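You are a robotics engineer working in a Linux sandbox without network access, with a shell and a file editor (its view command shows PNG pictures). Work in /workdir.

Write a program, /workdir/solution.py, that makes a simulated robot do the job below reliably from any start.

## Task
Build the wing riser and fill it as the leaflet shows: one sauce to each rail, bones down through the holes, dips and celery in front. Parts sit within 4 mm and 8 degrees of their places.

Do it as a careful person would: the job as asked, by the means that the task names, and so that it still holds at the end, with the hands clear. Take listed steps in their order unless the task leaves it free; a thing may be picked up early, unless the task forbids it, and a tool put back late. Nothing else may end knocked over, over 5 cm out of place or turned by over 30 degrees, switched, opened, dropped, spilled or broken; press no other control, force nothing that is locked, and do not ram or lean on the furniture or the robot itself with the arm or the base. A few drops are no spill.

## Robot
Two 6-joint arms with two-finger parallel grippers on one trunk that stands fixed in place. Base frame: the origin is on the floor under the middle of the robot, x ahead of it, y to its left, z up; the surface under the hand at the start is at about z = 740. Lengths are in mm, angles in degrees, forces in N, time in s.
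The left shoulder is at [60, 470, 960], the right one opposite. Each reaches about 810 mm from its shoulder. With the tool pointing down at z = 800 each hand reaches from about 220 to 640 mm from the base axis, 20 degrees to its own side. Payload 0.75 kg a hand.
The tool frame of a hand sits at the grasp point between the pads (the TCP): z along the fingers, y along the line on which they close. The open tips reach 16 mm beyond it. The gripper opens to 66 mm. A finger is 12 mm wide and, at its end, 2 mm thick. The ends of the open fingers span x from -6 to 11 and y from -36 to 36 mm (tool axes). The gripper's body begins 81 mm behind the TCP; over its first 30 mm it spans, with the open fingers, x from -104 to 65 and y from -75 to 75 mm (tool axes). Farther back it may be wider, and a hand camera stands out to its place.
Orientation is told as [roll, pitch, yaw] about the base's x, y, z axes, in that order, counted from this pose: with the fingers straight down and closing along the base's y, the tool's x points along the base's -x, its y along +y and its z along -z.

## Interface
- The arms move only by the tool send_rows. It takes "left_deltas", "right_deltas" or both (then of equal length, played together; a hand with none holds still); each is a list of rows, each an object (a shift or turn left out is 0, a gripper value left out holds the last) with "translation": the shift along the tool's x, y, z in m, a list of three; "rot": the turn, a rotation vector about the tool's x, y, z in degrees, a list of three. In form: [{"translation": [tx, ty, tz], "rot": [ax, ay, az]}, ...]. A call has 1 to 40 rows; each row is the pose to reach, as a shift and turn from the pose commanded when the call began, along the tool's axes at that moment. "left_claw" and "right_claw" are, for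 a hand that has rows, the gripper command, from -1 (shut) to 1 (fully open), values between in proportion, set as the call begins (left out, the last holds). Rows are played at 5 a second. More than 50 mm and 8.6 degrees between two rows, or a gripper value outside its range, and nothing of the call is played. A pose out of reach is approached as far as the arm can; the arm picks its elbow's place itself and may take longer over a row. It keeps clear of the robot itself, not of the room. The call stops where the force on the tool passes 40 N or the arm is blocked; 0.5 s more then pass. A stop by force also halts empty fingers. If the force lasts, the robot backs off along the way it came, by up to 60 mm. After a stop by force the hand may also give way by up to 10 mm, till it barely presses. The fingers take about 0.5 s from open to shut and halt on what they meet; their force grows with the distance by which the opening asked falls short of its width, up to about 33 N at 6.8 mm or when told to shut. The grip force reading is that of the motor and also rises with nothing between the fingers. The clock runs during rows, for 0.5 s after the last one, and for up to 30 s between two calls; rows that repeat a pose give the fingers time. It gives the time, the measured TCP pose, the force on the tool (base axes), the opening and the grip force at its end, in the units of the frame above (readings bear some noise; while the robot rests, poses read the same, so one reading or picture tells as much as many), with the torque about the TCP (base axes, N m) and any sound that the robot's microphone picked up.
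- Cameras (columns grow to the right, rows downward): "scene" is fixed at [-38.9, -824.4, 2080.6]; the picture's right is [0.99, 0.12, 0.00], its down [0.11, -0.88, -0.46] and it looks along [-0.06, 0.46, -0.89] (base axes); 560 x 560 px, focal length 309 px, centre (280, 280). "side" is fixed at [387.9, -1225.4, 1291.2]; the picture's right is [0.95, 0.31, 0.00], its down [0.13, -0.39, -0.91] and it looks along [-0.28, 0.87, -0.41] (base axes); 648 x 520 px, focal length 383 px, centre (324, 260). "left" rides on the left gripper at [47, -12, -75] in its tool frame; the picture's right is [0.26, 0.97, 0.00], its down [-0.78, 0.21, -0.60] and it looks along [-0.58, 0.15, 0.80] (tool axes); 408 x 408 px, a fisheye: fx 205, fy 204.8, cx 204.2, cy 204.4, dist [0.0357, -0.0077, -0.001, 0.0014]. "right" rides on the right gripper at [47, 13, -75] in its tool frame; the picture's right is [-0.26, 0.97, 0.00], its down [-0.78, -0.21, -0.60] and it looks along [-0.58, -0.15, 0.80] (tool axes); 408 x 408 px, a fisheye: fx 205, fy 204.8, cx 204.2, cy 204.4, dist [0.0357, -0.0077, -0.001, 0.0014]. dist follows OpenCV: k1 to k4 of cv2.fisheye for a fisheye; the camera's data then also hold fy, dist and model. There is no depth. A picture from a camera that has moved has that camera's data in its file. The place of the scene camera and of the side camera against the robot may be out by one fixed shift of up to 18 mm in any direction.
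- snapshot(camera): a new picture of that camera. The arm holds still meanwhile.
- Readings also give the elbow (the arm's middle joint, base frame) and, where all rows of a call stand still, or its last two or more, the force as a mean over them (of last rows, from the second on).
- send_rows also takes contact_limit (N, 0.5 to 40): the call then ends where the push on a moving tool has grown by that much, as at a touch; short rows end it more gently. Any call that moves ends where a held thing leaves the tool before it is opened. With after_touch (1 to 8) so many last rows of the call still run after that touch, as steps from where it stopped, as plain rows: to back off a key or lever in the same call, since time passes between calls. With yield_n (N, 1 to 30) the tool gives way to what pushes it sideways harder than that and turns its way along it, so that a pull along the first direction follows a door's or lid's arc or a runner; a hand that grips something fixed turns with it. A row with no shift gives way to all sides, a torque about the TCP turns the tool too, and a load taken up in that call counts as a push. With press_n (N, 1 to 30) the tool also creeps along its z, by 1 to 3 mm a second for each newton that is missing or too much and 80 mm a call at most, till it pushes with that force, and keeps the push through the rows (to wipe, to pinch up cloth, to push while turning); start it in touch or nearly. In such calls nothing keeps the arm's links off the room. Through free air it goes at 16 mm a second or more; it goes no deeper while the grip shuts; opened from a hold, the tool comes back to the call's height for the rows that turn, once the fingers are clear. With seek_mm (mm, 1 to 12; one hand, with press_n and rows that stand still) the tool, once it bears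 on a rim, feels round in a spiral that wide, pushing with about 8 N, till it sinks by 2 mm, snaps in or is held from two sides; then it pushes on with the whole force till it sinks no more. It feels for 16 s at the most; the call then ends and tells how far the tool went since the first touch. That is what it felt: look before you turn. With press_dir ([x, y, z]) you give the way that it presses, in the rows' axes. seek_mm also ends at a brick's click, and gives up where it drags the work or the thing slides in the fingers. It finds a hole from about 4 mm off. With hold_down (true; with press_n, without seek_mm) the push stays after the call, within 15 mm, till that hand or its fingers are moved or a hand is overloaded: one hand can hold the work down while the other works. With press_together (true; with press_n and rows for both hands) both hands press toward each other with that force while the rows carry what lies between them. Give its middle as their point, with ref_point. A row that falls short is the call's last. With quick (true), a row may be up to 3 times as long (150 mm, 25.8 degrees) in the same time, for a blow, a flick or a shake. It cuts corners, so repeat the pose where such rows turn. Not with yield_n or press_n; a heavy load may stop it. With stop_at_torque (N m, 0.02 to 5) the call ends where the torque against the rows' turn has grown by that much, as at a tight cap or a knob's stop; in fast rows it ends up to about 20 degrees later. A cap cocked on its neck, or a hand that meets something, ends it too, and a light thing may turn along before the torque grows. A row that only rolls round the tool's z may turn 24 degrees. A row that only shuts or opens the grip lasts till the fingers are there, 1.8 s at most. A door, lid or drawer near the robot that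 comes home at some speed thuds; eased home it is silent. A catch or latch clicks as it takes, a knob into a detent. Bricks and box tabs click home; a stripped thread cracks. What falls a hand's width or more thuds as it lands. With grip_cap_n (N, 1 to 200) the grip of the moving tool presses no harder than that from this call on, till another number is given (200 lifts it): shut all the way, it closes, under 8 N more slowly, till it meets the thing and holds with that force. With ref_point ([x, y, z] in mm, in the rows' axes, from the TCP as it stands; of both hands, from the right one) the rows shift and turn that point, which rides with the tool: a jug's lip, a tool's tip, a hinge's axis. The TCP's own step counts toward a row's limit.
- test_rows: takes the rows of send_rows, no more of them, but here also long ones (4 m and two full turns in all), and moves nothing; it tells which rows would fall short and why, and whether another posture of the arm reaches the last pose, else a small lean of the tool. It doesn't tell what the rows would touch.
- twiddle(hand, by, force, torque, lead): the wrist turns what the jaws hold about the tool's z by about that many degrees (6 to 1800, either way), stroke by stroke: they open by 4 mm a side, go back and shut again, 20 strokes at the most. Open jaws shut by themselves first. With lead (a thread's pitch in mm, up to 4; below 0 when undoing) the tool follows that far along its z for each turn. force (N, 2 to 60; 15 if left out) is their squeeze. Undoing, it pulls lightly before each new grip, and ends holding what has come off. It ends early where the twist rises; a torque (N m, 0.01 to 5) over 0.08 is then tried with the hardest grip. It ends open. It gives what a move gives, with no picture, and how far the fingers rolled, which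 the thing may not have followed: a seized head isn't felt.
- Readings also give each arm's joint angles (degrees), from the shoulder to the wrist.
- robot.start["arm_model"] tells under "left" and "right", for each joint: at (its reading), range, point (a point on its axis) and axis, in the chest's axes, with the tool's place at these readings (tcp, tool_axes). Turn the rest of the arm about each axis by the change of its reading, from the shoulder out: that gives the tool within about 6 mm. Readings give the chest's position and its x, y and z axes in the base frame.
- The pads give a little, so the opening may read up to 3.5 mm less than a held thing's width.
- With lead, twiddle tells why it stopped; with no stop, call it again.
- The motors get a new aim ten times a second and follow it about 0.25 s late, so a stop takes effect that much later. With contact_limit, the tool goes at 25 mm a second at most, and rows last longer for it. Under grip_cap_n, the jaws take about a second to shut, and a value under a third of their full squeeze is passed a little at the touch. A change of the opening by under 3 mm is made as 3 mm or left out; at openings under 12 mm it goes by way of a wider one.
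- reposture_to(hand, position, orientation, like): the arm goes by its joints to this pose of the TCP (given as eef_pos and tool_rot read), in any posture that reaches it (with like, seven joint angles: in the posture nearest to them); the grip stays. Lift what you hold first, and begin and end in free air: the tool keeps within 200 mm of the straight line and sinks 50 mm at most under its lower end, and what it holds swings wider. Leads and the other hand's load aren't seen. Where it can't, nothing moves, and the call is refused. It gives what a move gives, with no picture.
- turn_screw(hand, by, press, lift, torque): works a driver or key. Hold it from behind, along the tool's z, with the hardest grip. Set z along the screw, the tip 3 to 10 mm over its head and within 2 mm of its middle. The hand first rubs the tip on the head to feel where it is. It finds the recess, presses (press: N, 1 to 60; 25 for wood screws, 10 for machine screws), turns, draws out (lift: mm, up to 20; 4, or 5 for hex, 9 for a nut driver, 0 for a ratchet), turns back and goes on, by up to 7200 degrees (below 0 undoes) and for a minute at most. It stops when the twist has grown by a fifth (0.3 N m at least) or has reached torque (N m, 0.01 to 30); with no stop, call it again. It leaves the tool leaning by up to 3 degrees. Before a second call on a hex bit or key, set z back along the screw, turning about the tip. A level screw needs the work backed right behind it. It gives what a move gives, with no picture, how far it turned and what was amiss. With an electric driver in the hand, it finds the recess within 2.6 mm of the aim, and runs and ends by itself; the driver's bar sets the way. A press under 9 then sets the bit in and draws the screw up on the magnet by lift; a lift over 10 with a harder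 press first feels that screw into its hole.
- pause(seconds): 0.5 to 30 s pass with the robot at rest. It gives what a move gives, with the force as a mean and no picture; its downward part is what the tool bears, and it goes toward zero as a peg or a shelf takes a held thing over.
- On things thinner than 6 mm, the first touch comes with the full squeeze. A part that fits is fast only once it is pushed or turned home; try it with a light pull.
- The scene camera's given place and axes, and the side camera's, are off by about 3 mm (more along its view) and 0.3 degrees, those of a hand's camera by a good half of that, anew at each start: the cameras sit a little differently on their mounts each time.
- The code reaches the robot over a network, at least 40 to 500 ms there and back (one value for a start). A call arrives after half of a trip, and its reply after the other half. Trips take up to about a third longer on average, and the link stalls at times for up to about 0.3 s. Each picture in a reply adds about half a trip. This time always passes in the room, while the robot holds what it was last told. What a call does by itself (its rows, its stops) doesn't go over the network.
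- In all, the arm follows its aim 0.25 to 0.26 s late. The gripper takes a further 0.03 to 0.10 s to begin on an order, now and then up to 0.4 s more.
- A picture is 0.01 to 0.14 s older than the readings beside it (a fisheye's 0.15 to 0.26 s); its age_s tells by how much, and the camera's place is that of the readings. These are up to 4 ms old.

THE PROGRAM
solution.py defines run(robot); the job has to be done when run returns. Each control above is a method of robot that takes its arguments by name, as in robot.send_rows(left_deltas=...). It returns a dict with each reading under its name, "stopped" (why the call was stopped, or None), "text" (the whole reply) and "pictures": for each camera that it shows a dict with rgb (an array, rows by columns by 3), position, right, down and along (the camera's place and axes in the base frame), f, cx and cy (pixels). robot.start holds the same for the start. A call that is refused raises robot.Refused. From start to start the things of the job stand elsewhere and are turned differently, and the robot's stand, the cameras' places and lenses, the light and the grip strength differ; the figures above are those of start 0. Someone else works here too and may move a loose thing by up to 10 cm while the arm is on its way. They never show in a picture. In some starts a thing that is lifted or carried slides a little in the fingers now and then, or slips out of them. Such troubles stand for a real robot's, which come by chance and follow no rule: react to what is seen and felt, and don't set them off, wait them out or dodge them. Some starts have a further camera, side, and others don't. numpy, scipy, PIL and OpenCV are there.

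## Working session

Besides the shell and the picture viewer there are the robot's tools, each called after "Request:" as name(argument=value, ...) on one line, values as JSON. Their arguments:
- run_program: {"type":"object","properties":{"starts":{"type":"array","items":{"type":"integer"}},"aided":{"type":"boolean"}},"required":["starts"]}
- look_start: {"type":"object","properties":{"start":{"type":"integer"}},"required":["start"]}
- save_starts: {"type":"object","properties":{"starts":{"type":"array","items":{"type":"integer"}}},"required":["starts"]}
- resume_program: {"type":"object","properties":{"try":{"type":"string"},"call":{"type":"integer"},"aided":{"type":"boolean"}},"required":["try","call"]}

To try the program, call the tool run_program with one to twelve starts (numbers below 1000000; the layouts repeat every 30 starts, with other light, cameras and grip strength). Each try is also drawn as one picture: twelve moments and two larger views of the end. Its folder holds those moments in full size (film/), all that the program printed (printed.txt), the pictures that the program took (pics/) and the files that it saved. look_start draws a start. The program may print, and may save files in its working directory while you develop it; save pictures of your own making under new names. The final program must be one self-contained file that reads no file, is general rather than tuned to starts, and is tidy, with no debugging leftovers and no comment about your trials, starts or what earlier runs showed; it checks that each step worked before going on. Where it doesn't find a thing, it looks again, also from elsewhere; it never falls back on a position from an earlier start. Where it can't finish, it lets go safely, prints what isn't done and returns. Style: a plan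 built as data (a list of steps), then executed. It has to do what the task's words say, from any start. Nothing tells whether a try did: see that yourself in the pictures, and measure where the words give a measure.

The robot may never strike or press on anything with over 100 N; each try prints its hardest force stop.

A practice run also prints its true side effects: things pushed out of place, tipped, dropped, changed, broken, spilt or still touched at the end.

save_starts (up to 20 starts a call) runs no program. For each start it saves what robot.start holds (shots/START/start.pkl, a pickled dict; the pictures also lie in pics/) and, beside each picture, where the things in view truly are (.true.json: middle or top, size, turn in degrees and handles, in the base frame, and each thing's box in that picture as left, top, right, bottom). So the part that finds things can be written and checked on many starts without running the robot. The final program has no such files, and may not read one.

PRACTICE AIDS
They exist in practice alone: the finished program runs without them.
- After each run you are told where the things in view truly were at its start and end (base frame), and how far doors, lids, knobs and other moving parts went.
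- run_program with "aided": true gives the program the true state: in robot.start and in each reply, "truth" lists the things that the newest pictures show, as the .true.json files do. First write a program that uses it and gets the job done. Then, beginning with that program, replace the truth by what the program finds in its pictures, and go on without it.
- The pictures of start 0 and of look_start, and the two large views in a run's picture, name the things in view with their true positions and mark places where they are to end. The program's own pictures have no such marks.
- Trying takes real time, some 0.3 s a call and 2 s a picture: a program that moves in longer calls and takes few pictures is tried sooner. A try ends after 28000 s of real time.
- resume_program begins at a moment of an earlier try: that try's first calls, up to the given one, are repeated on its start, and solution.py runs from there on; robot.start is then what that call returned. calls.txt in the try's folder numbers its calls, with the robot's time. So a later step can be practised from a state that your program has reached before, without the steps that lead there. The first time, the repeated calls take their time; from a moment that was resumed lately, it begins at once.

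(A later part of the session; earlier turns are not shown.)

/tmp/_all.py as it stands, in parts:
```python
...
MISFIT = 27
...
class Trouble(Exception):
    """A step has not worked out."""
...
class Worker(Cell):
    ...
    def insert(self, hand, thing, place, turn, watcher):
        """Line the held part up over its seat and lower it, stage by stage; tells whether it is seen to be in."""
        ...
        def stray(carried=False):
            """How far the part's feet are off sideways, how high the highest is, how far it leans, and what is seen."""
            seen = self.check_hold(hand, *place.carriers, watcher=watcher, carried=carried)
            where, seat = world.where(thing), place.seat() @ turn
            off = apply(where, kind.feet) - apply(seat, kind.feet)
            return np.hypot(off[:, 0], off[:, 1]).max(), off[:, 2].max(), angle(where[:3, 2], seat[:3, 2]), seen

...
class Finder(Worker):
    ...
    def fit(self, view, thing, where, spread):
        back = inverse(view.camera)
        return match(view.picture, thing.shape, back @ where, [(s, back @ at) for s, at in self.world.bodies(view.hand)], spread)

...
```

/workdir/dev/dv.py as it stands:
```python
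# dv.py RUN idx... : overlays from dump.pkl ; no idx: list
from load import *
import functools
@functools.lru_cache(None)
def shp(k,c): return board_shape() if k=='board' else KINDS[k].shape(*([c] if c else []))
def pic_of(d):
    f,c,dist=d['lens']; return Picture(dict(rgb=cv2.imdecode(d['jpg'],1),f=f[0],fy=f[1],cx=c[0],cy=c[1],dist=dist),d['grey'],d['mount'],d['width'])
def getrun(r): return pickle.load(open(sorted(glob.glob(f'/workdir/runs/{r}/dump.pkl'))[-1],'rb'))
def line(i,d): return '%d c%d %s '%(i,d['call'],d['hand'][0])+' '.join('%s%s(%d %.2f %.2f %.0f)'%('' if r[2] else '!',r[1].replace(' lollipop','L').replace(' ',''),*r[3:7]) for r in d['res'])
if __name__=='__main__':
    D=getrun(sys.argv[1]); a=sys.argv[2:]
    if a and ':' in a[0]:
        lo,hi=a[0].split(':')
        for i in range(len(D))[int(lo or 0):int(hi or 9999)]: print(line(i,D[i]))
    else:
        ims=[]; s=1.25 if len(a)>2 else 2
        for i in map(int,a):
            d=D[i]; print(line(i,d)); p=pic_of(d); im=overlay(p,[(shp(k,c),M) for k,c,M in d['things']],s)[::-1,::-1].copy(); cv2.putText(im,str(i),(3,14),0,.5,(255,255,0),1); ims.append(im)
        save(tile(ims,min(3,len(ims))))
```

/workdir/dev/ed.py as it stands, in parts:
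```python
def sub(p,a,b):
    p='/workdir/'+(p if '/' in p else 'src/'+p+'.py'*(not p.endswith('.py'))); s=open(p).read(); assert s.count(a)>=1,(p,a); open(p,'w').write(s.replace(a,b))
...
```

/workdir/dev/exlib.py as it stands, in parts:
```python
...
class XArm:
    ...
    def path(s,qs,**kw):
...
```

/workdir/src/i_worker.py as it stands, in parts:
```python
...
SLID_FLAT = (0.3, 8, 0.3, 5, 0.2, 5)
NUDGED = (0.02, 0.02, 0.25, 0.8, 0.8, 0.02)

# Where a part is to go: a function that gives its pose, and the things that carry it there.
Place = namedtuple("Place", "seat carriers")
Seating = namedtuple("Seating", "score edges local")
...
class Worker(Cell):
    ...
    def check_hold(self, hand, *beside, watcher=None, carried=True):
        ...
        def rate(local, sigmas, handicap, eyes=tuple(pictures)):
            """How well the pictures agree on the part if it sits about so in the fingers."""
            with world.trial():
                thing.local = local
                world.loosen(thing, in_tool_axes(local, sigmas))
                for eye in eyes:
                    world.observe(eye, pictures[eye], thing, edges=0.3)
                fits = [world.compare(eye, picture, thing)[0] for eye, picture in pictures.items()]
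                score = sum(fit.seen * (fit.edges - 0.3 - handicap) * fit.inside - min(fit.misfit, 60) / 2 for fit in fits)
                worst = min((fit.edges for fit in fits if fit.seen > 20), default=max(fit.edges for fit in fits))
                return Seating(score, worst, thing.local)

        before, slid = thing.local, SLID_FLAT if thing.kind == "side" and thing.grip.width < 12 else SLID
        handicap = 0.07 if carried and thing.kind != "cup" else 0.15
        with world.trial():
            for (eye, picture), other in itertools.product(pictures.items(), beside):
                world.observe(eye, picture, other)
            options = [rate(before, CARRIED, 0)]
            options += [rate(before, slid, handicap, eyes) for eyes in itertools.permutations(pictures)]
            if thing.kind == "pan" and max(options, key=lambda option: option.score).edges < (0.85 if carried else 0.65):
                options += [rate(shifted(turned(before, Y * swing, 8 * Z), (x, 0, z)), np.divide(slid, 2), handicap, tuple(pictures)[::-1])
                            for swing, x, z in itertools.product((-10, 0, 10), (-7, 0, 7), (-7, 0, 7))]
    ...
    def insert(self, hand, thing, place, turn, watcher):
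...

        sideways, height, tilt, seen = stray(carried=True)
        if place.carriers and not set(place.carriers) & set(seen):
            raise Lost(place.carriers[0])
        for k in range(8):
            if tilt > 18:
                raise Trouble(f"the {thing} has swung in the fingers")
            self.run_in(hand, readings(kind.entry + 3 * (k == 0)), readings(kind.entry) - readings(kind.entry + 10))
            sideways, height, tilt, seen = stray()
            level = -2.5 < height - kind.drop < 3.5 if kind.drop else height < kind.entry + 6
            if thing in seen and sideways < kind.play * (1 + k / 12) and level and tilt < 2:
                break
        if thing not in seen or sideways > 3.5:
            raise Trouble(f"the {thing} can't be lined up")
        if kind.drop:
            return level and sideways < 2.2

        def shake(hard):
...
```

View /tmp/v.png

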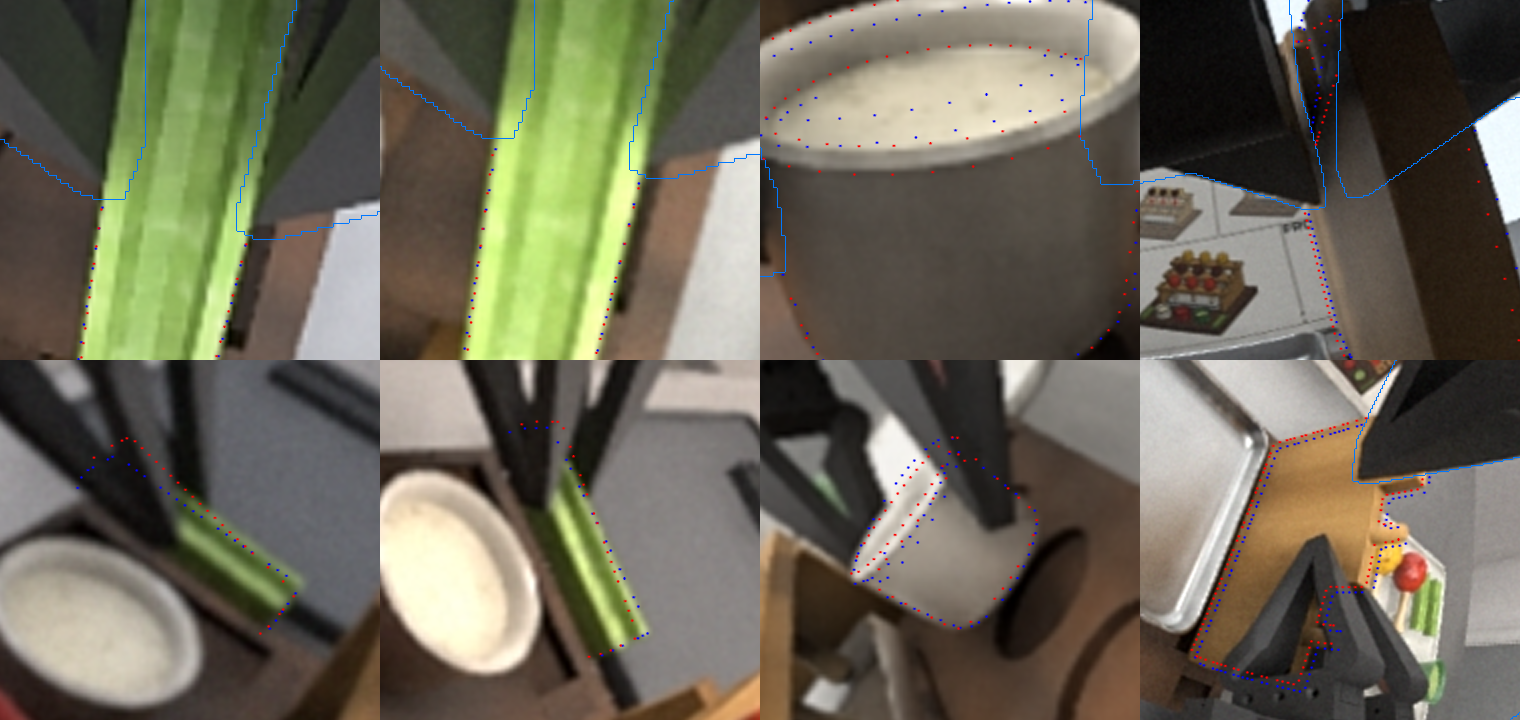

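```bash
cd /workdir; python3 - <<'E'
import sys; sys.path.insert(0,'dev')
from ed import *
sub('i_worker','(fit.edges - 0.3 - handicap) * fit.inside - min(fit.misfit, 60) / 2 for fit in fits)','(fit.edges - 0.3 - handicap) * fit.inside / (1 + (fit.misfit > MISFIT)) for fit in fits)')
sub('i_worker','handicap = 0.07 if carried and thing.kind != "cup" else 0.15','handicap = 0.07 if carried and thing.kind not in ("cup", "celery") else 0.17')
sub('i_worker','''            sideways, height, tilt, seen = stray()
            level =''','''            if self.reply[hand + "_ft_force"][2] > TOUCH:
                raise Trouble(f"the {thing} touches something over its place")
            sideways, height, tilt, seen = stray()
            level =''')
sub('i_worker','''NUDGED = (0.02, 0.02, 0.25, 0.8, 0.8, 0.02)
''','''NUDGED = (0.02, 0.02, 0.25, 0.8, 0.8, 0.02)
# An upward force beyond what the joints' friction shows in free air.
TOUCH = 6.5
''')
E
cat src/f_planner.py; (cd /tmp; python3 pf.py > pe1.txt; python3 ae.py new 2 > pe2.txt) > /dev/null 2>&1 &
```

```text
# ---------------------------------------------------------------- reach and clearance

BACK_OFF = 45.0
REST = np.array([0, -5, 95, 0, 70, 0.0])
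MEETING_PLACES = np.array([(x, y, z) for x in (380, 440) for y in (0, -70, 70) for z in (930, 1000)], float)


def pressure(value, easy, limit, slack=0.0):
    """0 up to the easy value, rising to 1 at the limit, infinite beyond it and its slack."""
    share = (value - easy) / (limit - easy)
    return np.where(share <= 1 + slack, np.maximum(share, 0) ** 2, np.inf)


def strain(world, hand, tools, slack=0.0):
    """How hard the arm finds these tool poses; it is least exact when nearly stretched."""
    true = solve(hand, inverse(world.stand(hand)) @ tools)
    q = true - world.errors[hand][OFFSET]
    least = np.minimum(q, true)
    return 6 * pressure(least[..., 2], 42, 25, slack) + sum(pressure(*bound, slack) for bound in [
        (q[..., 1], 60, 68.5), (q[..., 2], 140, 160), (least[..., 4], 28, 10), (q[..., 4], 105, 120),
        (np.abs(q[..., 3]), 120, 165), (np.abs(q[..., 5]), 140, 165)])


class Scene:
    """What a hand has to keep clear of: bodies, the counter, and the leaflet behind them."""

    def __init__(self, bodies, back=np.inf, floor=TABLE):
        self.bodies = [(shape, inverse(where), apply(where, shape.middle)) for shape, where in bodies]
        self.back, self.floor = back, floor

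    def clearance(self, points, enough=20.0):
        least = min(enough, points[:, 2].min() - self.floor, (self.back + 0.2 * (points[:, 2] - TABLE) - points[:, 0]).min())
        low, high = points.min(0), points.max(0)
        for shape, back, middle in self.bodies:
            if np.linalg.norm(middle - np.clip(middle, low, high)) < shape.radius + least:
                local = apply(back, points)
                room = max(least, 0)
                near = local[((local > shape.low - room) & (local < shape.high + room)).all(1)]
                if len(near):
                    least = min(least, shape.distance(near).min())
        return least

    def crowding(self, tools, opening, slack):
        """The cost of having the hand at all of these poses; its body needs more room than its fingers."""
        points = hand_points(opening)
        body = points[:, 2] < -35
        fingers = pressure(self.clearance(np.vstack([apply(tool, points[~body]) for tool in tools]), 5), 5, 0.5, 3 * slack)
        if np.isinf(fingers):
            return np.inf
        return fingers + 2 * pressure(self.clearance(np.vstack([apply(tool, points[body]) for tool in tools]), 14), 14, 4, slack)


def backed(tool, by=BACK_OFF):
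    return tool @ pose(-Z * by)


class Site:
    """The ways for a hand to hold a part at one pose, and to rise from there with it.

    Reach is judged for all ways at once, clearance only for those that come into question.
    A grip that the hand has already is given some slack; one like those that have missed costs more.
    """

    def __init__(self, world, hand, thing, where, rise, scene, tilts=(), held=False):
        self.hand, self.rise, self.slack = hand, rise, 0.2 * held
        self.grips = [held_grip(thing)] if held else KINDS[thing.kind].grips
        leaning = [(shifted(turned(turn, tilt, thing.shape.middle), Z * share * KINDS[thing.kind].drop / 2), share)
                   for turn in symmetries(thing.kind) for tilt in (0 * Z, *tilts) for share in [np.abs(tilt).max() / np.max([1, *np.ravel(tilts)])]]
        self.turns, extra = map(np.array, zip(*leaning))
        self.tools = where @ self.turns[:, None] @ np.array([grip.pose for grip in self.grips])
        self.costs = np.maximum.reduce([strain(world, hand, tools, self.slack) for tools in
                                        (self.tools, pose(Z * rise) @ self.tools, backed(self.tools))]) + 2 * extra[:, None]
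        self.costs[(self.tools[..., 2, :3] @ BODY_OUTLINE.T).min(-1) + self.tools[..., 2, 3] < scene.floor + 4] = np.inf
        for missed in thing.misses:
            self.costs += 3 * np.exp(-np.square((self.tools - where @ missed)[..., :3, 2:] * [4, 0.04]).sum((-2, -1)))
        self.checked = np.zeros(self.costs.shape, bool)
        self.scene, self.own = scene, Scene([(thing.shape, np.eye(4))], floor=-np.inf)

    def settle(self, g):
        """Check the most promising way for grip g; tells whether it had been checked already."""
        turn = self.costs[:, g].argmin()
        if self.checked[turn, g]:
            return True
        self.checked[turn, g] = True
        tool, grip = self.tools[turn, g], self.grips[g]
        opening, steps = grip.opening, (0, BACK_OFF / 2, BACK_OFF)
        if not self.slack and self.own.clearance(np.vstack([apply(backed(grip.pose, by), hand_points(opening)) for by in steps]), 5) < 0.5:
            self.costs[:, g] = np.inf
        else:
            self.costs[turn, g] += (self.scene.crowding([backed(tool, by) for by in steps] + [shifted(tool, Z * self.rise)], opening, self.slack)
                                    + pressure(self.scene.clearance(apply(tool, hand_points(grip.width)), 3), 3, 0.5, 4 * self.slack))
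        return False

    def cost(self, g):
        while np.isfinite(self.costs[:, g].min()) and not self.settle(g):
            pass
        return self.costs[:, g].min() + self.grips[g].cost

    def turn(self, g):
        """The turn of the part, of those that leave it the same, that suits grip g best."""
        return self.turns[self.costs[:, g].argmin()]

    def grip(self, g):
        return self.grips[g]._replace(pose=self.turn(g) @ self.grips[g].pose)

    def totals(self):
        return self.costs.min(0) + [grip.cost / 2 for grip in self.grips]


class Hold(Site):
    """The one way in which a hand has a part already."""

    def __init__(self, thing):
        self.hand, self.grips, self.turns = thing.parent, [held_grip(thing)], np.eye(4)[None]
        self.costs, self.checked = np.zeros((1, 1)), np.ones((1, 1), bool)


class Midair(Site):
    """All the ways in which a hand could have a part, wherever it is."""

    def __init__(self, hand, thing):
        self.hand, self.grips = hand, KINDS[thing.kind].grips
        self.costs, self.checked = np.zeros((1, len(self.grips))), np.ones((1, len(self.grips)), bool)


def choose_grip(*sites):
    """The cost and the index of the best grip that serves all these sites."""
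    while True:
        totals = sum(site.totals() for site in sites)
        g = totals.argmin()
        if np.isinf(totals[g]) or all(site.settle(g) for site in sites):
            return totals[g], g


# ---------------------------------------------------------------- passing a part from hand to hand

def meeting(world, thing, tools, scene):
    """The cost and the part's pose at which both hands, given in the part's frame, meet most easily."""
    left, right = tools["left"], tools["right"]
    across, middle = unit(right[:3, 2] - left[:3, 2]), (left[:3, 3] + right[:3, 3]) / 2
    level = frame(across, [0.3, 0.5, 0.8])[:3, [0, 2, 1]].T * [[1], [1], [-1]]
    turns = [rot(Z * yaw) @ rot(Y * pitch) @ level for yaw in (0, -20, 20) for pitch in range(0, 360, 15)]
    poses = np.array([pose(place - turn @ middle, turn) for place in MEETING_PLACES for turn in turns])
    costs = sum(np.maximum(strain(world, hand, poses @ tool), strain(world, hand, poses @ backed(tool)))
                + 0.2 * (poses @ tool)[:, 2, 2] for hand, tool in tools.items()) + (poses[:, 2, 3] - TABLE) / 1000
    for k in np.argsort(costs)[:12]:
        points = [apply(poses[k] @ t, hand_points(OPEN)) for tool in tools.values() for t in (tool, backed(tool))]
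        if np.isfinite(costs[k]) and scene.clearance(np.vstack(points + [apply(poses[k], thing.shape.cloud)]), 25) >= 25:
            return costs[k], poses[k]
    return np.inf, None


def mutual_crowding(first, first_open, second, second_open):
    """The cost of two hands coming to and leaving their grips on the same part."""
    between = inverse(first) @ second
    points = np.vstack([apply(backed(between, by), hand_points(second_open)) for by in (0, 15, 30)]
                       + [apply(pose(Z * by) @ between, hand_points(second_open)) for by in (15, 30)])
    return float(pressure(hand_shape(round(first_open)).distance(points).min(), 14, 5))


def bodies_meet(between):
    """A quick look at which of these poses of one hand, in the other's frame, bring their bodies too near."""
    points = BODY_OUTLINE @ between[:, :3, :3].transpose(0, 2, 1) + between[:, None, :3, 3]
    return np.any([((points > np.array(low) - 4) & (points < np.array(high) + 4)).all(2).any(1) for low, high in HAND_BOXES], 0)


def choose_handover(world, thing, source, target, scene):
    """The cost, the index of the giver's grip, the taker's grip, and where the part changes hands."""
    turns = symmetries(thing.kind)[::3 if KINDS[thing.kind].turns > 2 else 1]
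    giving, taking = (np.array([grip.pose for grip in site.grips]) for site in (source, target))
    taking = turns[:, None] @ taking
    facing = np.einsum("gi,khi->gkh", giving[:, :3, 2], taking[..., :3, 2])
    apart = np.linalg.norm(giving[:, None, None, :3, 3] - taking[..., :3, 3], axis=-1)
    own = [site.totals() + [grip.cost / 2 for grip in site.grips] for site in (source, target)]
    pairs = 0.5 * pressure(facing, -0.7, 0.2) + 2 * pressure(apart, 55, 0)
    hopes = own[0][:, None, None] + own[1] + pairs
    best = np.inf, 0, None, None
    for batch in np.array_split(np.argsort(hopes.ravel())[:min(np.isfinite(hopes).sum(), 40000)], 200):
        batch = np.array(np.unravel_index(batch, hopes.shape))
        for g, k, h in batch.T[~bodies_meet(np.linalg.inv(giving[batch[0]]) @ taking[batch[1], batch[2]])]:
            if hopes[g, k, h] > best[0] - 0.4:
                return best
            cost = pairs[g, k, h] + source.cost(g)
            cost += target.cost(h) if cost < best[0] else np.inf
            if cost < best[0]:
                cost += mutual_crowding(giving[g], source.grips[g].opening, taking[k, h], target.grips[h].opening)
            if cost < best[0]:
                extra, where = meeting(world, thing, {source.hand: giving[g], target.hand: taking[k, h]}, scene)
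                if cost + max(extra, 0) < best[0]:
                    best = cost + max(extra, 0), g, target.grips[h]._replace(pose=taking[k, h]), where
    return best


# ---------------------------------------------------------------- routes

# What a degree of tilt counts as, in lacking clearance: a cup would spill, the pan may swing in the fingers.
CARRIED_LEVEL = {"cup": np.inf, "pan": 0.04}


def route_clearance(world, hand, route, scene):
    """By how much a route through these joint readings lacks the clearance that it should have."""
    load, points = world.held(hand), hand_points(world.widths[hand])
    if load:
        points = np.vstack([points, apply(load.local, load.shape.cloud)])
    line = [route[0]]
    for q in route[1:]:
        line += list(np.linspace(line[-1], q, int(np.abs(q - line[-1]) @ LEVERS / 30) + 2)[1:])
    tools = [world.tool(hand, q) for q in line]
    lack = 0.0
    if load and load.kind in CARRIED_LEVEL:
        tilts = [angle((tool @ load.local)[:3, 2], Z) for tool in tools]
        if max(tilts) > max(tilts[0], tilts[-1]) + 10:
            lack = CARRIED_LEVEL[load.kind] * max(tilts)

    def room(k):
        return scene.clearance(np.vstack([apply(tools[k], points), apply(world.forearm(hand, line[k]), FOREARM_SHAPE.cloud)]), 20)

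    wanted = np.minimum.reduce([np.full(len(line), 20.0)] + [
        room(k) - 2 + 0.12 * np.array([np.linalg.norm(tool[:3, 3] - tools[k][:3, 3]) for tool in tools]) for k in (0, -1)])
    for k in range(1, len(line) - 1):
        if lack > 12:
            break
        lack = max(lack, wanted[k] - room(k))
    return lack


def joint_routes(start, goal):
    up = np.array([0, -1.0, 0, 0, 0, 0])
    yield [start, goal]
    for a, b in [(4, 4), (0, 8), (8, 0), (8, 8), (14, 14), (4, 22), (22, 4), (22, 22), (32, 32)]:
        yield [start, start + a * up, goal + b * up, goal]
    for a in (0, 8, 20):
        yield [start, start + a * up, np.r_[goal[:3], start[3:]] + a * up, goal + a * up, goal]
        yield [start, start + a * up, np.r_[start[:3], goal[3:]] + a * up, goal + a * up, goal]
        yield [start, start + a * up, *[np.r_[q[0], REST[1:3], q[3:]] for q in (start, goal)], goal + a * up, goal]
    for aside in np.random.default_rng(0).standard_normal((60, 2, 6)) * [12, 10, 12, 8, 8, 8] + [-6, -14, 6, 0, 0, 0]:
        yield [start, *np.clip([start, goal] + aside, COMMAND_LOW + 5, COMMAND_HIGH - 5), goal]


def level_routes(world, hand, start, goal):
    """Routes along which the tool turns about the vertical, either way round, and otherwise as little as it can."""
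    first, last = [backed(world.tool(hand, q), HAND) for q in (start, goal)]
    yaw = wrap(bearing(last[:3, 1]) - bearing(first[:3, 1]))
    for turn, rise, inward in itertools.product((yaw, yaw - 360 * np.sign(yaw)), (15, 40, 70, 110, 150), (0, 70, 140)):
        end = turned(last, -Z * turn, last[:3, 3])
        middle = [shifted(blend(first, end, share), Z * rise - X * inward * np.sin(share * np.pi)) for share in np.linspace(0, 1, 13)]
        wrists = [turned(wrist, Z * turn * k / 12, wrist[:3, 3]) for k, wrist in enumerate(middle)]
        route = np.array([start] + [world.readings_for(hand, backed(wrist, -HAND)) for wrist in wrists] + [goal])
        if np.all((route[1:] > COMMAND_LOW) & (route[1:] < COMMAND_HIGH)) and np.abs(np.diff(route, axis=0)).max() < 45:
            yield list(route)


def clear_routes(world, hand, goal, scene):
    """Routes to these joint readings that are clear, and then those that are nearly so."""
    load, start, nearly = world.held(hand), world.joints[hand], []
    level = level_routes(world, hand, start, goal) if load and load.kind in CARRIED_LEVEL else ()
    for route in itertools.chain(level, joint_routes(start, goal)):
        lack = route_clearance(world, hand, route, scene)
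        if lack <= 0:
            yield route[1:]
        elif lack < 8:
            nearly.append((lack, route[1:]))
    yield from (route for _, route in sorted(nearly, key=lambda entry: entry[0]))
```

```bash
cd /workdir; grep -n "STEP 15" -A200 runs/029_start158/log.txt | cut -c1-200 | head -60; echo; grep "STEP 19" -A200 runs/029_start166/log.txt | cut -c1-200 | head -12; cat /tmp/why.py
```

```text
173:#36 c815 p314 t1026 cpu139 STEP 15 cup pale
174-  c815 p314 t1026 pick r cost 0.3 lean 28 at [ 1.9  0.  27.5] w48.8
175-  #37 c822 p315 t1037 TROUBLE the pale cup is not where it was
176-  #38 c836 p319 t1050 searched 0s [('pale cup', [19.0, 1.0, 9.0, 464.0, -357.0, 757.0])] missing []
177:#39 c838 p319 t1052 cpu142 STEP 15 cup pale
178-  c838 p319 t1052 pick r cost 0.3 lean 33 at [ 1.9  0.  27.5] w48.8
179-  #40 c842 p320 t1056 TROUBLE the pale cup is not where it was
180-  #41 c856 p324 t1068 searched 0s [('pale cup', [18.0, 1.0, 11.0, 465.0, -350.0, 757.0])] missing []
181:#42 c858 p324 t1070 cpu144 STEP 15 cup pale
182-  c858 p324 t1070 pick r cost 0.3 lean 33 at [ 1.9  0.  27.5] w48.8
183-  STOP 870 stopped in row 2 (right hand): the held thing left the tool; the commanded pose is now the measured one
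184-  #43 c871 p327 t1084 TROUBLE the right arm was stopped: stopped in row 2 (right hand): the held thing left the tool; the commanded pose is now the measured one
185:#44 c874 p327 t1087 cpu144 STEP 15 cup pale
186-  c874 p327 t1087 pick r cost 0.3 lean 32 at [ 1.9  0.  27.5] w48.8
187-  #45 c878 p328 t1089 TROUBLE the pale cup is not where it was
188-  #46 c892 p332 t1101 searched 0s [('pale cup', [22.0, -5.0, 7.0, 482.0, -348.0, 766.0])] missing []
189:#47 c894 p332 t1104 cpu147 STEP 15 cup pale
190-  c894 p332 t1104 pick r cost 0.3 lean 30 at [ 1.9  0.  27.5] w48.8
191-  #48 c898 p333 t1108 TROUBLE the pale cup is not where it was
192-  #49 c912 p337 t1120 searched 0s [('pale cup', [21.0, -7.0, -3.0, 486.0, -340.0, 766.0])] missing []
193:#50 c914 p337 t1122 cpu149 STEP 15 cup pale
194-  c914 p337 t1122 pick r cost 0.3 lean 29 at [ 1.9  0.  27.5] w48.8
195-    c924 p340 t1135 let go at w0.0 [ 484.1 -348.6  789. ] F[-1.7, -0.9, 1.3]
196-  #51 c927 p340 t1138 TROUBLE the fingers miss the pale cup
197:#52 c927 p340 t1138 cpu150 STEP 15 cup pale
198-  c927 p340 t1138 pick r cost 0.3 lean 17 at [-0.6  1.8 27.5] w48.8
199-    c939 p343 t1156 let go at w0.0 [ 486.7 -349.8  791.1] F[-1.5, -1.3, 4.9]
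200-  #53 c942 p343 t1160 TROUBLE the fingers miss the pale cup
201:#54 c942 p343 t1160 cpu150 STEP 15 cup pale
202-  c942 p343 t1160 pick r cost 0.3 lean 46 at [-0.3 -1.8 27.5] w48.8
203-    c955 p346 t1180 let go at w0.0 [ 496.9 -346.5  790.5] F[-2.4, 0.6, 1.5]

#51 c1188 p433 t1657 cpu239 STEP 19 celery None
  #52 c1188 p433 t1657 TROUBLE no hand can bring the celery to its place
  #53 c1203 p437 t1687 searched 0s [('celery', [1.0, -0.0, 177.0, 612.0, -333.0, 743.0])] missing []
#54 c1205 p437 t1690 cpu254 STEP 19 celery None
  #55 c1205 p437 t1690 TROUBLE no hand can bring the celery to its place
  #56 c1217 p441 t1714 searched 0s [('celery', [0.0, -0.0, 177.0, 612.0, -333.0, 744.0])] missing []
#57 c1219 p441 t1716 cpu268 STEP 19 celery None
  #58 c1219 p441 t1716 TROUBLE no hand can bring the celery to its place
  #59 c1231 p445 t1738 searched 0s [('celery', [0.0, -0.0, 177.0, 612.0, -334.0, 744.0])] missing []
#60 c1233 p445 t1740 cpu281 STEP 19 celery None
  #61 c1233 p445 t1740 TROUBLE no hand can bring the celery to its place
  #62 c1245 p449 t1762 searched 0s [('celery', [1.0, -0.0, 177.0, 611.0, -334.0, 745.0])] missing []
import sys; sys.path.insert(0,'/workdir/dev')
from load import *
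job=restore(sys.argv[1],int(sys.argv[2])); W=job.world; step=job.todo[0]; seat=job.seat(step)
for t in job.candidates(step):
    P=W.where(t); print(t,t.parent,P[:3,3],'z',P[:3,2],'x',P[:3,0],'seat',seat[:3,3],'miss',np.round(miss(t,P,seat),1))
    kind=KINDS[t.kind]; scene=job.scene_about(t)
    for name,where,rise,tilts in (('src',P,lift_of(t),()),('dst',shifted(seat,Z*kind.drop),kind.entry-kind.drop,kind.tilts)):
        for h in SIDE:
            s=Site(W,h,t,where,rise,scene,tilts); r=np.isfinite(s.costs.min(0)).sum(); c=np.array([s.cost(g) for g in range(len(s.grips))])
            print(' ',name,h,'reach',r,'clear',np.isfinite(c).sum(),'best %.1f'%c.min())
    near=sorted((float(o.shape.distance(apply(inverse(W.where(o))@P,t.shape.cloud)).min()),str(o)) for o in W.things if o is not t)[:4]
    print('  near',[(round(a,1),b) for a,b in near],[round(float(s.distance(apply(inverse(at)@P,t.shape.cloud)).min()),1) for s,at in job.fixtures[:2]])
    w=job.best_way(t,seat,changes=2); print('  way',w.cost,w.hand,bool(w.taking))
```

```bash
cd /workdir/dev; grep -n "pale" ../runs/029_start158/log.txt | head -5 | cut -c1-250; python3 dv.py 029_start158 314 317 318 319 324 326 | cut -c1-150; python3 /tmp/why.py 029_start166 51
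```

```text
173:#36 c815 p314 t1026 cpu139 STEP 15 cup pale
175:  #37 c822 p315 t1037 TROUBLE the pale cup is not where it was
176:  #38 c836 p319 t1050 searched 0s [('pale cup', [19.0, 1.0, 9.0, 464.0, -357.0, 757.0])] missing []
177:#39 c838 p319 t1052 cpu142 STEP 15 cup pale
179:  #40 c842 p320 t1056 TROUBLE the pale cup is not where it was
314 c822 r !board(0 0.00 0.00 0) !palecup(50 0.32 1.00 4) !side(0 0.00 0.00 0) greencup(50 1.00 1.00 1) redcup(55 0.96 0.99 2) celery(43 0.79 1.00 2) 
317 c833 r redcup(43 0.95 1.00 1) greencup(42 0.83 0.97 1) celery(23 0.74 1.00 2) celery(22 0.86 1.00 0) palecup(54 0.67 1.00 3)
318 c836 r redcup(48 0.96 1.00 1) greencup(40 0.80 0.94 1) celery(24 0.71 1.00 1) celery(27 0.78 1.00 0) palecup(52 0.75 1.00 3)
319 c842 r board(63 0.62 0.95 0) !palecup(51 0.39 1.00 0) !side(0 0.00 0.00 0) greencup(39 0.92 1.00 1) redcup(61 0.92 0.98 1) celery(42 0.95 1.00 7) 
324 c862 r board(59 0.75 0.97 0) palecup(58 0.47 1.00 2) !side(0 0.00 0.00 0) greencup(26 1.00 1.00 1) redcup(66 0.94 1.00 2) celery(45 0.71 1.00 3) c
326 c866 r board(19 0.68 0.70 0) palecup(67 0.58 1.00 8) greencup(47 0.87 1.00 16) !side(0 0.00 0.00 0) redcup(55 0.95 1.00 10) celery(19 0.95 1.00 0)
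celery None [ 613.06 -334.65  741.21] z [-0.  0.  1.] x [-1.    0.05 -0.  ] seat [463.65   3.89 755.75] miss [370.  -14.5   3.8]
  src left reach 0 clear 0 best inf
  src right reach 390 clear 0 best inf
  dst left reach 460 clear 458 best 0.0
  dst right reach 460 clear 460 best 0.0
  near [(309.3, 'board'), (337.4, 'rail'), (341.0, 'rail'), (341.8, 'side')] [604.4, -1.4]
  way inf left False
```

View /tmp/v.png

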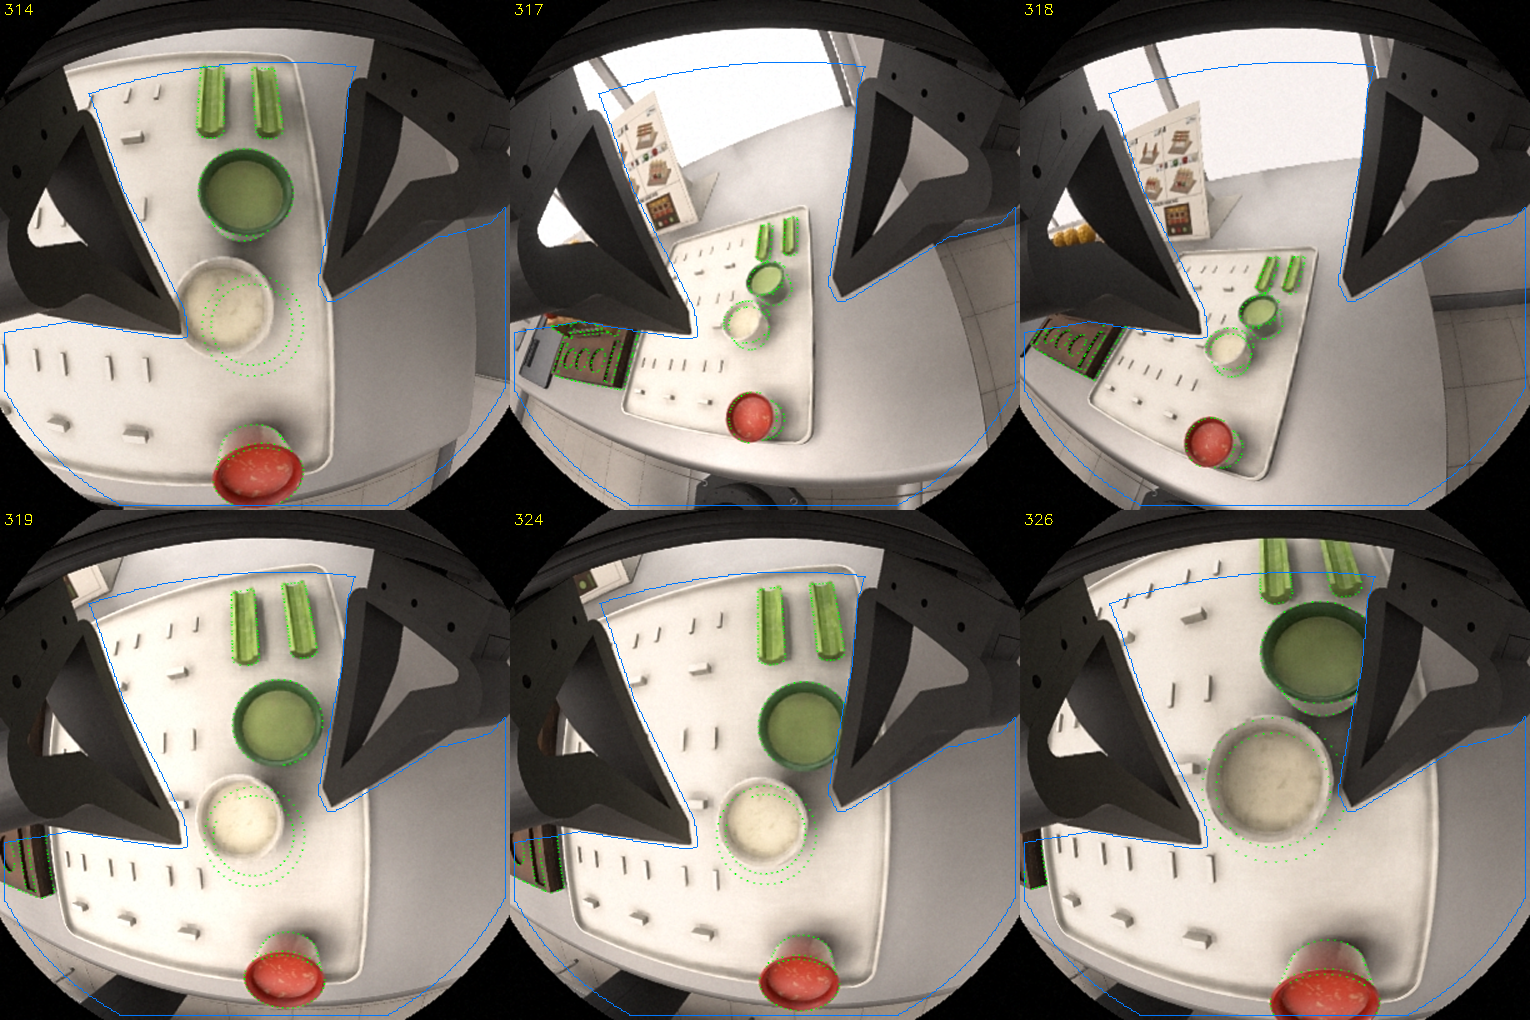

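```bash
cd /workdir; cat src/j_finder.py; cut -c1-150 /tmp/pe1.txt
```

```text
# ---------------------------------------------------------------- finding the parts

# How each kind lies at the start, and how closely: tilts and turn, then shifts.
LYING = {
    "board": (pose(Z * (TABLE + BOARD_THICKNESS)), (0.03, 0.03, 6, 25, 25, 0.2)),
    "pan": (pose(Z * TRAY), (0.3, 0.3, 2.5, 4, 4, 1)),
    "side": (pose(Z * TRAY), (0.7, 0.7, 3, 5, 5, 1)),
    "rail": (pose(Z * (TRAY + 8)), (0.3, 0.3, 2, 4, 4, 1)),
    "lollipop": (pose(Z * (TRAY + MEAT_RADIUS), Y * 85), (0.1, 2, 6, 4, 4, 1)),
    "cup": (pose(Z * TRAY), (0.2, 0.2, 0.1, 4, 4, 1)),
    "celery": (pose(Z * TRAY), (2, 0.5, 6, 4, 4, 1)),
}
# How a part may lie on any flat top after a fall or a move.
RESTING = {"side": [pose(), pose(Z * 4.5, X * 90), pose(Z * 4.5, X * -90)], "lollipop": [pose(Z * MEAT_RADIUS, Y * 101)]}
FLAT, ASTRAY, FOUND_AGAIN = (0.7, 0.7, 4, 5, 5, 1.5), (7, 7, 5, 6, 6, 7), (0.03, 0.03, 1.5, 3, 3, 0.2)
PARTS = ([("pan", None)] + [("rail", None)] * 3 + [("side", None)] * 2 + [("cup", colour) for colour in ("red", "green", "pale")]
         + [("lollipop", colour) for colour in ("yellow", "brown", "red")] * 3 + [("celery", None)] * 2)
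TALLEST = 125.0
BETWEEN_VIEWS = spread_of(0.8, 0.8, 0.8, 2.5, 2.5, 2.5)
View = namedtuple("View", "hand joints picture camera top")


@functools.lru_cache(None)
def shape_of(kind, colour=None):
    return board_shape() if kind == "board" else KINDS[kind].shape(*[colour] * bool(colour))


class TopView:
    """A picture's cues, thrown onto the plane of the trays."""
    STEP, HALF = 1.5, 330

    def __init__(self, picture, camera, middle):
        self.eye, self.corner = camera[:3, 3], middle[:2] - self.HALF
        line = np.arange(0, 2 * self.HALF, self.STEP)
        grid = np.dstack([*np.meshgrid(line + self.corner[0], line + self.corner[1]), np.full((len(line),) * 2, TRAY)])
        pixels = picture.project(apply(inverse(camera), grid))
        clear = lookup(picture.clear, pixels) > 0.99
        clear[[0, -1]] = clear[:, [0, -1]] = False
        self.cues = np.where(clear, [cv2.GaussianBlur(lookup(cue, pixels), (0, 0), 0.8) for cue in picture.cues], np.nan)

    def read(self, cue, points, shifts):
        """The cues at these points under each of these level shifts; NaN where the picture doesn't show them."""
        scale = (self.eye[2] - TRAY) / np.maximum(self.eye[2] - points[:, 2], 20) / self.STEP
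        cells = [np.clip(((points[:, k] - self.eye[k] + shifts[:, k, None]) * scale + (self.eye[k] - self.corner[k]) / self.STEP
                          + 0.5).astype(np.int32), 0, self.cues.shape[1] - 1) for k in (1, 0)]
        return self.cues[cue, cells[0], cells[1]]

    def contrast(self, shape, where, shifts, slack):
        """How well the shape's outline parts its colours from the rest, under each of these shifts."""
        index, outward = shape.outline(apply(inverse(where), self.eye))
        scores = []
        for cue in np.unique(shape.cue[index]):
            if CUES[cue] != "any" and (CUES[cue] != "light" or shape.rim.all()):
                own = np.flatnonzero(shape.cue[index] == cue)
                own = own[::len(own) // 36 + 1]
                inner, outer = (self.read(cue, apply(where, shape.points[index[own]] + way * outward[own]), shifts)
                                for way in (-slack, slack))
                step = np.clip(inner - outer, -0.5, 1)
                scores.append(np.nansum(step, 1) / np.maximum(np.isfinite(step).sum(1), 0.75 * len(own)))
        return np.min(scores, 0) if scores else np.zeros(len(shifts))

    def proposals(self, thing, lying, slack=3.0, reach=160):
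        """Poses at which a thing may lie like this, the likeliest first."""
        shape, found = thing.shape, []
        turns = KINDS[thing.kind].turns if thing.kind in ("pan", "rail", "celery", "cup") else 1
        yaws = np.arange(0, 360 / turns, 1.8 * slack / shape.radius / RAD)
        main, heart = np.bincount(shape.cue[shape.cue != CUES.index("any")]).argmax(), apply(lying, shape.heart)
        line = np.arange(-40, 40, 1.3 * slack)
        near = np.dstack(np.meshgrid(line, line)).reshape(-1, 2)
        for tile in itertools.product(np.arange(-reach, reach + 1, 80), repeat=2):
            spot = np.r_[self.corner + self.HALF + tile, 0]
            shifts = near[(self.read(main, spot + heart + AROUND, near) > 0.5).sum(1) >= 2]
            for yaw in yaws if len(shifts) else ():
                where = pose(spot, Z * yaw) @ lying
                scores = self.contrast(shape, where, shifts, slack)
                found += [(scores[k], shifted(where, np.r_[shifts[k], 0])) for k in np.argsort(-scores)[:12] if scores[k] > 0.3]
        kept = []
        for _, where in sorted(found, key=lambda entry: -entry[0]):
            if all(np.linalg.norm(where[:3, 3] - other[:3, 3]) > 7 * slack or where[:3, 0] @ other[:3, 0] < -0.85 and turns == 1
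                   for other in kept):
                kept.append(where)
                yield where


class Finder(Worker):
    """Finds the board and the parts, and finds again what has gone from its place."""

    def __init__(self, robot):
        super().__init__(robot)
        self.board = self.world.create("board", shape_of("board"))
        self.missing = [self.world.create(kind, shape_of(kind, colour), colour) for kind, colour in PARTS]
        self.trays = {}

    def survey(self, hand, spot, swing, distance=280.0):
        """Take a picture of a spot from above, leaning away from the shoulder and swung round by so much."""
        way = unit(0.55 * heading(bearing(spot - shoulder(hand)) + swing) - Z)
        self.floor = TABLE + TALLEST
        try:
            return self.go_and_see(hand, spot, distance, lambda ways: 6 * ways @ way) and self.picture(hand)
        finally:
            self.floor = TABLE

    def suppose(self, thing, where, sigmas):
        """Start the thing off at a pose found in a picture."""
        self.world.put(thing, None, where, level_spread(where, sigmas))

    def spot_board(self, hand, picture, spot):
        """Look for the board's outline, then for the turn at which its grooves and pockets fit."""
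        world, fits, (lying, sigmas) = self.world, [], LYING["board"]
        for where in itertools.islice(TopView(picture, world.camera(hand), spot).proposals(self.board, lying, slack=10), 1):
            for quarter in range(4):
                self.suppose(self.board, where @ pose(turn=Z * 90 * quarter), sigmas)
                fit = world.compare(hand, picture, self.board)[0]
                fits.append((fit.edges * fit.seen, fit.edges, self.board.local))
        fits.sort(key=lambda fit: -fit[0])
        if fits and fits[0][0] > max(150, 1.25 * fits[1][0]) and fits[0][1] > 0.66:
            self.suppose(self.board, fits[0][2], sigmas)
            world.things.append(self.board)

    def find_board(self):
        """Find the board, and calibrate the arms by looking at it from several sides."""
        world = self.world
        for hand in SIDE:
            spots, good = itertools.cycle([(520, 20), (500, 130), (500, -100), (430, 20), (620, 20)]), 0
            for swing in (0, -70, 70, -30, 30, 0, -90, 90, -50, 50):
                known = self.board in world.things
                spot = world.where(self.board)[:3, 3] - Y * SIDE[hand] * 30 + 5 * Z if known else np.r_[next(spots), TABLE]
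                picture = self.survey(hand, spot, swing, 240 if good else 300)
                if picture and not known:
                    self.spot_board(hand, picture, spot)
                good += bool(picture) and self.board in world.things and world.observe(hand, picture, self.board, edges=0.62)[1]
                if good == 4:
                    break
            self.rest(hand)
            if good < 2:
                raise Trouble(f"the {hand} camera doesn't find the board")
        self.board.views = 3

    def overlaps(self, shape, where):
        """Whether a part here would take up another's room; on the board and in the pan it may lie."""
        cloud = apply(where, shape.cloud)
        return any((other.shape.distance(apply(inverse(self.world.where(other)), cloud))
                    < (-5 if other.kind in ("board", "pan") else 1)).mean() > 0.12 for other in self.world.things)

    def view(self, hand, picture, spot):
        """Check the known things against a picture, and keep it for the search."""
        world = self.world
        for thing in sorted(world.things, key=lambda thing: -thing.views):
            if np.linalg.norm(world.where(thing)[:3, 3] - world.camera(hand)[:3, 3]) < 420:
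                fit, good = world.observe(hand, picture, thing, edges=0.55, inside=0.65)
                good = good or self.catch_up(hand, picture, thing)
                thing.views = min(thing.views + 1, 3) if good else thing.views - (fit.seen > 25)
        return View(hand, world.joints[hand], picture, world.camera(hand), TopView(picture, world.camera(hand), spot))

    def fit(self, view, thing, where, spread):
        back = inverse(view.camera)
        return match(view.picture, thing.shape, back @ where, [(s, back @ at) for s, at in self.world.bodies(view.hand)], spread)

    def support(self, views, thing, where):
        """How many edge samples speak for this pose in all the pictures, less those against; 0 if it doesn't convince."""
        fits = [fit for view in views for fit in [self.fit(view, thing, where, BETWEEN_VIEWS)] if fit.seen > 15]
        seen, edges, inside = np.reshape([(fit.seen, fit.edges, fit.inside) for fit in fits], (-1, 3)).T
        if ((edges > 0.65) & (inside > 0.7)).sum() < 2 or seen @ edges < 0.6 * seen.sum() or seen @ inside < 0.7 * seen.sum():
            return 0
        return seen @ (edges - 0.3 - 2 * (1 - inside))

    def fuse(self, views, thing, where, sigmas):
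        """The pose near this one that suits the pictures best, taking them in turn; None if the first doesn't show it."""
        spread = level_spread(where, sigmas)
        for view in views:
            fit = self.fit(view, thing, where, spread + BETWEEN_VIEWS / 4)
            if fit.seen > 20 and fit.edges > 0.55 and fit.inside > 0.7:
                damping = np.linalg.inv(np.eye(6) + fit.information @ BETWEEN_VIEWS / 4)
                pull = (fit.information + np.linalg.inv(spread + BETWEEN_VIEWS / 4)) @ fit.twist
                spread = np.linalg.inv(np.linalg.inv(spread) + damping @ fit.information)
                where = where @ small_pose(spread @ damping @ pull)
            elif view is views[0]:
                return None
        return where

    def ways_to_lie(self, thing):
        """How a part that has left its tray may lie: on the counter, on the board or on the riser."""
        tops = [TABLE + 2, TABLE + BOARD_THICKNESS]
        if thing.kind in ("rail", "lollipop") and any(other.step and other.kind == "side" for other in self.world.things):
            tops += [tops[1] + top - GROOVE_DEPTH + RAIL_THICKNESS for top in STEP_TOPS]
        return [(shifted(rest, Z * top), [FLAT, ASTRAY]) for top in tops for rest in RESTING.get(thing.kind, [pose()])]

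    def guesses(self, views, wanted, astray):
        """Lists of poses, each with its sigmas, at which parts of one sort seem to be; the likelier list comes first."""
        thing = wanted[0]
        turns = [views[k:] + views[:k] for k in range(len(views))]
        yield [(self.fuse(order, thing, where, sigmas), sigmas) for each in wanted for where in each.hunches
               for sigmas in (FLAT, ASTRAY) for order in turns]
        lying, sigmas = LYING[thing.kind]
        for lying, choice in [(lying, [sigmas])] + self.ways_to_lie(thing) * astray:
            yield [(self.fuse(order if ASTRAY in choice else order[:1], thing, where, sigmas), sigmas) for order in turns
                   for where in itertools.islice((where for where in itertools.islice(order[0].top.proposals(thing, lying), 12)
                                                  if not self.overlaps(thing.shape, where)), 4) for sigmas in choice]

    def search(self, views, astray):
        """Give up the loose things that the pictures contradict, and look in them for the missing ones."""
        world, new = self.world, []
        for thing in [thing for thing in world.things if thing.views <= 0 and not thing.step and thing is not self.board]:
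            self.forget(thing)
        for sort in dict.fromkeys((thing.kind, thing.colour) for thing in self.missing):
            wanted = [thing for thing in self.missing if (thing.kind, thing.colour) == sort]
            for guesses in self.guesses(views, wanted, astray):
                guesses = [guess for guess in guesses if guess[0] is not None]
                while wanted and guesses:
                    scores = [self.support(views, wanted[0], where) * (0.85 if sigmas is ASTRAY else 1) for where, sigmas in guesses]
                    if max(scores) <= 0:
                        break
                    new.append(wanted.pop())
                    self.suppose(new[-1], *guesses[np.argmax(scores)])
                    self.missing.remove(new[-1])
                    world.things.append(new[-1])
                    guesses = [guess for guess in guesses if not self.overlaps(new[-1].shape, guess[0])]
                if not wanted:
                    break
        for view in views:
            now = world.joints[view.hand]
            world.moved(view.hand, view.joints)
            for thing in new:
                thing.views += world.observe(view.hand, view.picture, thing, edges=0.6, inside=0.7)[1]
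            world.moved(view.hand, now)

    def forget(self, thing, *hunches):
        """Count a part as missing, with poses at which it is worth looking for it first."""
        thing.hunches = [self.world.where(thing), *hunches]
        thing.parent, thing.step, thing.found, thing.views = None, None, None, 0
        self.world.things.remove(thing)
        self.missing.append(thing)

    def look_over(self, hand, spots, swings, astray):
        pictures = ((self.survey(hand, spot, swing), spot) for spot, swing in zip(spots, swings))
        self.search([self.view(hand, picture, spot) for picture, spot in pictures if picture], astray)
        self.rest(hand)

    def find_parts(self, hands, astray=False):
        """Look over the counter on both sides of the board till every part has been seen twice."""
        world, middle = self.world, self.world.where(self.board)[1, 3]
        trays = [(430, 250), (600, 250), (600, 400), (430, 400), (500, 320)]
        rounds = [((0, 30, -30, 0, 60), trays), ((-50, -40, 40, 60, -70), trays),
                  ((0, 40, -40, 0, 70), [(400, 90), (620, 110), (660, 0), (400, 0), (500, 40)]),
                  ((0, 0, 30, -30, 0), [(680, 200), (680, 380), (600, 540), (430, 540), (520, 480)]), ((70, 60, 0, -50, 0), trays)]
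        for k, (swings, spots) in enumerate(rounds):
            for hand in hands:
                self.look_over(hand, [np.array([x, middle - SIDE[hand] * y, TRAY + 10]) for x, y in spots], swings, astray or k > 0)
                if not self.missing and all(thing.views > 1 for thing in world.things if not thing.step):
                    return

    def find_trays(self):
        """Place the trays by the parts that lie on them."""
        for thing in self.world.things:
            thing.found = self.world.where(thing)
        for kind, axis in (("rail", 0), ("lollipop", 2)):
            poses = np.array([self.world.where(thing) for thing in self.world.things if thing.kind == kind])
            if len(poses):
                yaw = np.median([bearing(way * np.sign(way[0])) for way in poses[:, :3, axis]])
                self.trays[kind] = pose([*np.median(poses[:, :2, 3], axis=0), TABLE], Z * yaw)
        self.fixtures = [(shape, middle @ at) for kind, middle in self.trays.items() for shape, at in FIXTURES[kind]]

    def free_hands(self, spot):
        """The empty hands, brought to rest; the one nearer to the spot comes first."""
        hands = sorted((hand for hand in SIDE if not self.world.held(hand)), key=lambda hand: np.linalg.norm(shoulder(hand) - spot))
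        for hand in hands:
            self.rest(hand)
        return hands

    def find_board_again(self):
        """Search about the board's last place for a pose at which it fits a picture, with all that rides on it."""
        world, last, sigmas = self.world, self.board.local, LYING["board"][1]
        riders = [self.board] + [thing for thing in world.things if thing.step]
        shifts = sorted(itertools.product(range(-90, 91, 30), range(-90, 91, 30), [0]), key=np.linalg.norm)

        def agreement(hand, picture, shift):
            self.suppose(self.board, shifted(last, shift), sigmas)
            fit = world.compare(hand, picture, self.board)[0]
            if fit.seen < 60:
                return 0
            self.suppose(self.board, self.board.local @ small_pose(fit.twist), FOUND_AGAIN)
            fits = [world.compare(hand, picture, thing)[0] for thing in riders]
            return sum(fit.seen * fit.edges * fit.inside for fit in fits) / max(sum(fit.seen for fit in fits), 1)

        for hand in self.free_hands(last[:3, 3]):
            for picture in filter(None, (self.survey(hand, last[:3, 3], swing) for swing in (0, -50, 50))):
                if any(agreement(hand, picture, shift) > 0.55 for shift in shifts) and self.look(hand, *riders, picture=picture):
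                    return self.rest(hand)
                self.suppose(self.board, last, FOUND_AGAIN)
            self.rest(hand)
        raise Trouble("the board isn't found again")

    def find_again(self, thing):
        """Search about the place from which a part has gone, then the whole counter."""
        world, spot = self.world, np.r_[thing.hunches[0][:2, 3], TRAY + 10]
        hands = self.free_hands(spot)
        for other in world.things:
            if np.linalg.norm(world.where(other)[:3, 3] - spot) < 200:
                other.views = 1
        for hand, swings in zip(hands * 2, [(0, -50, 50, 25), (-25, 80, -80, 0)]):
            self.look_over(hand, [spot + 40 * heading(90 * k + swings[0]) for k in range(4)], swings, astray=True)
            if not self.missing:
                return
        self.find_parts(hands, astray=True)
```

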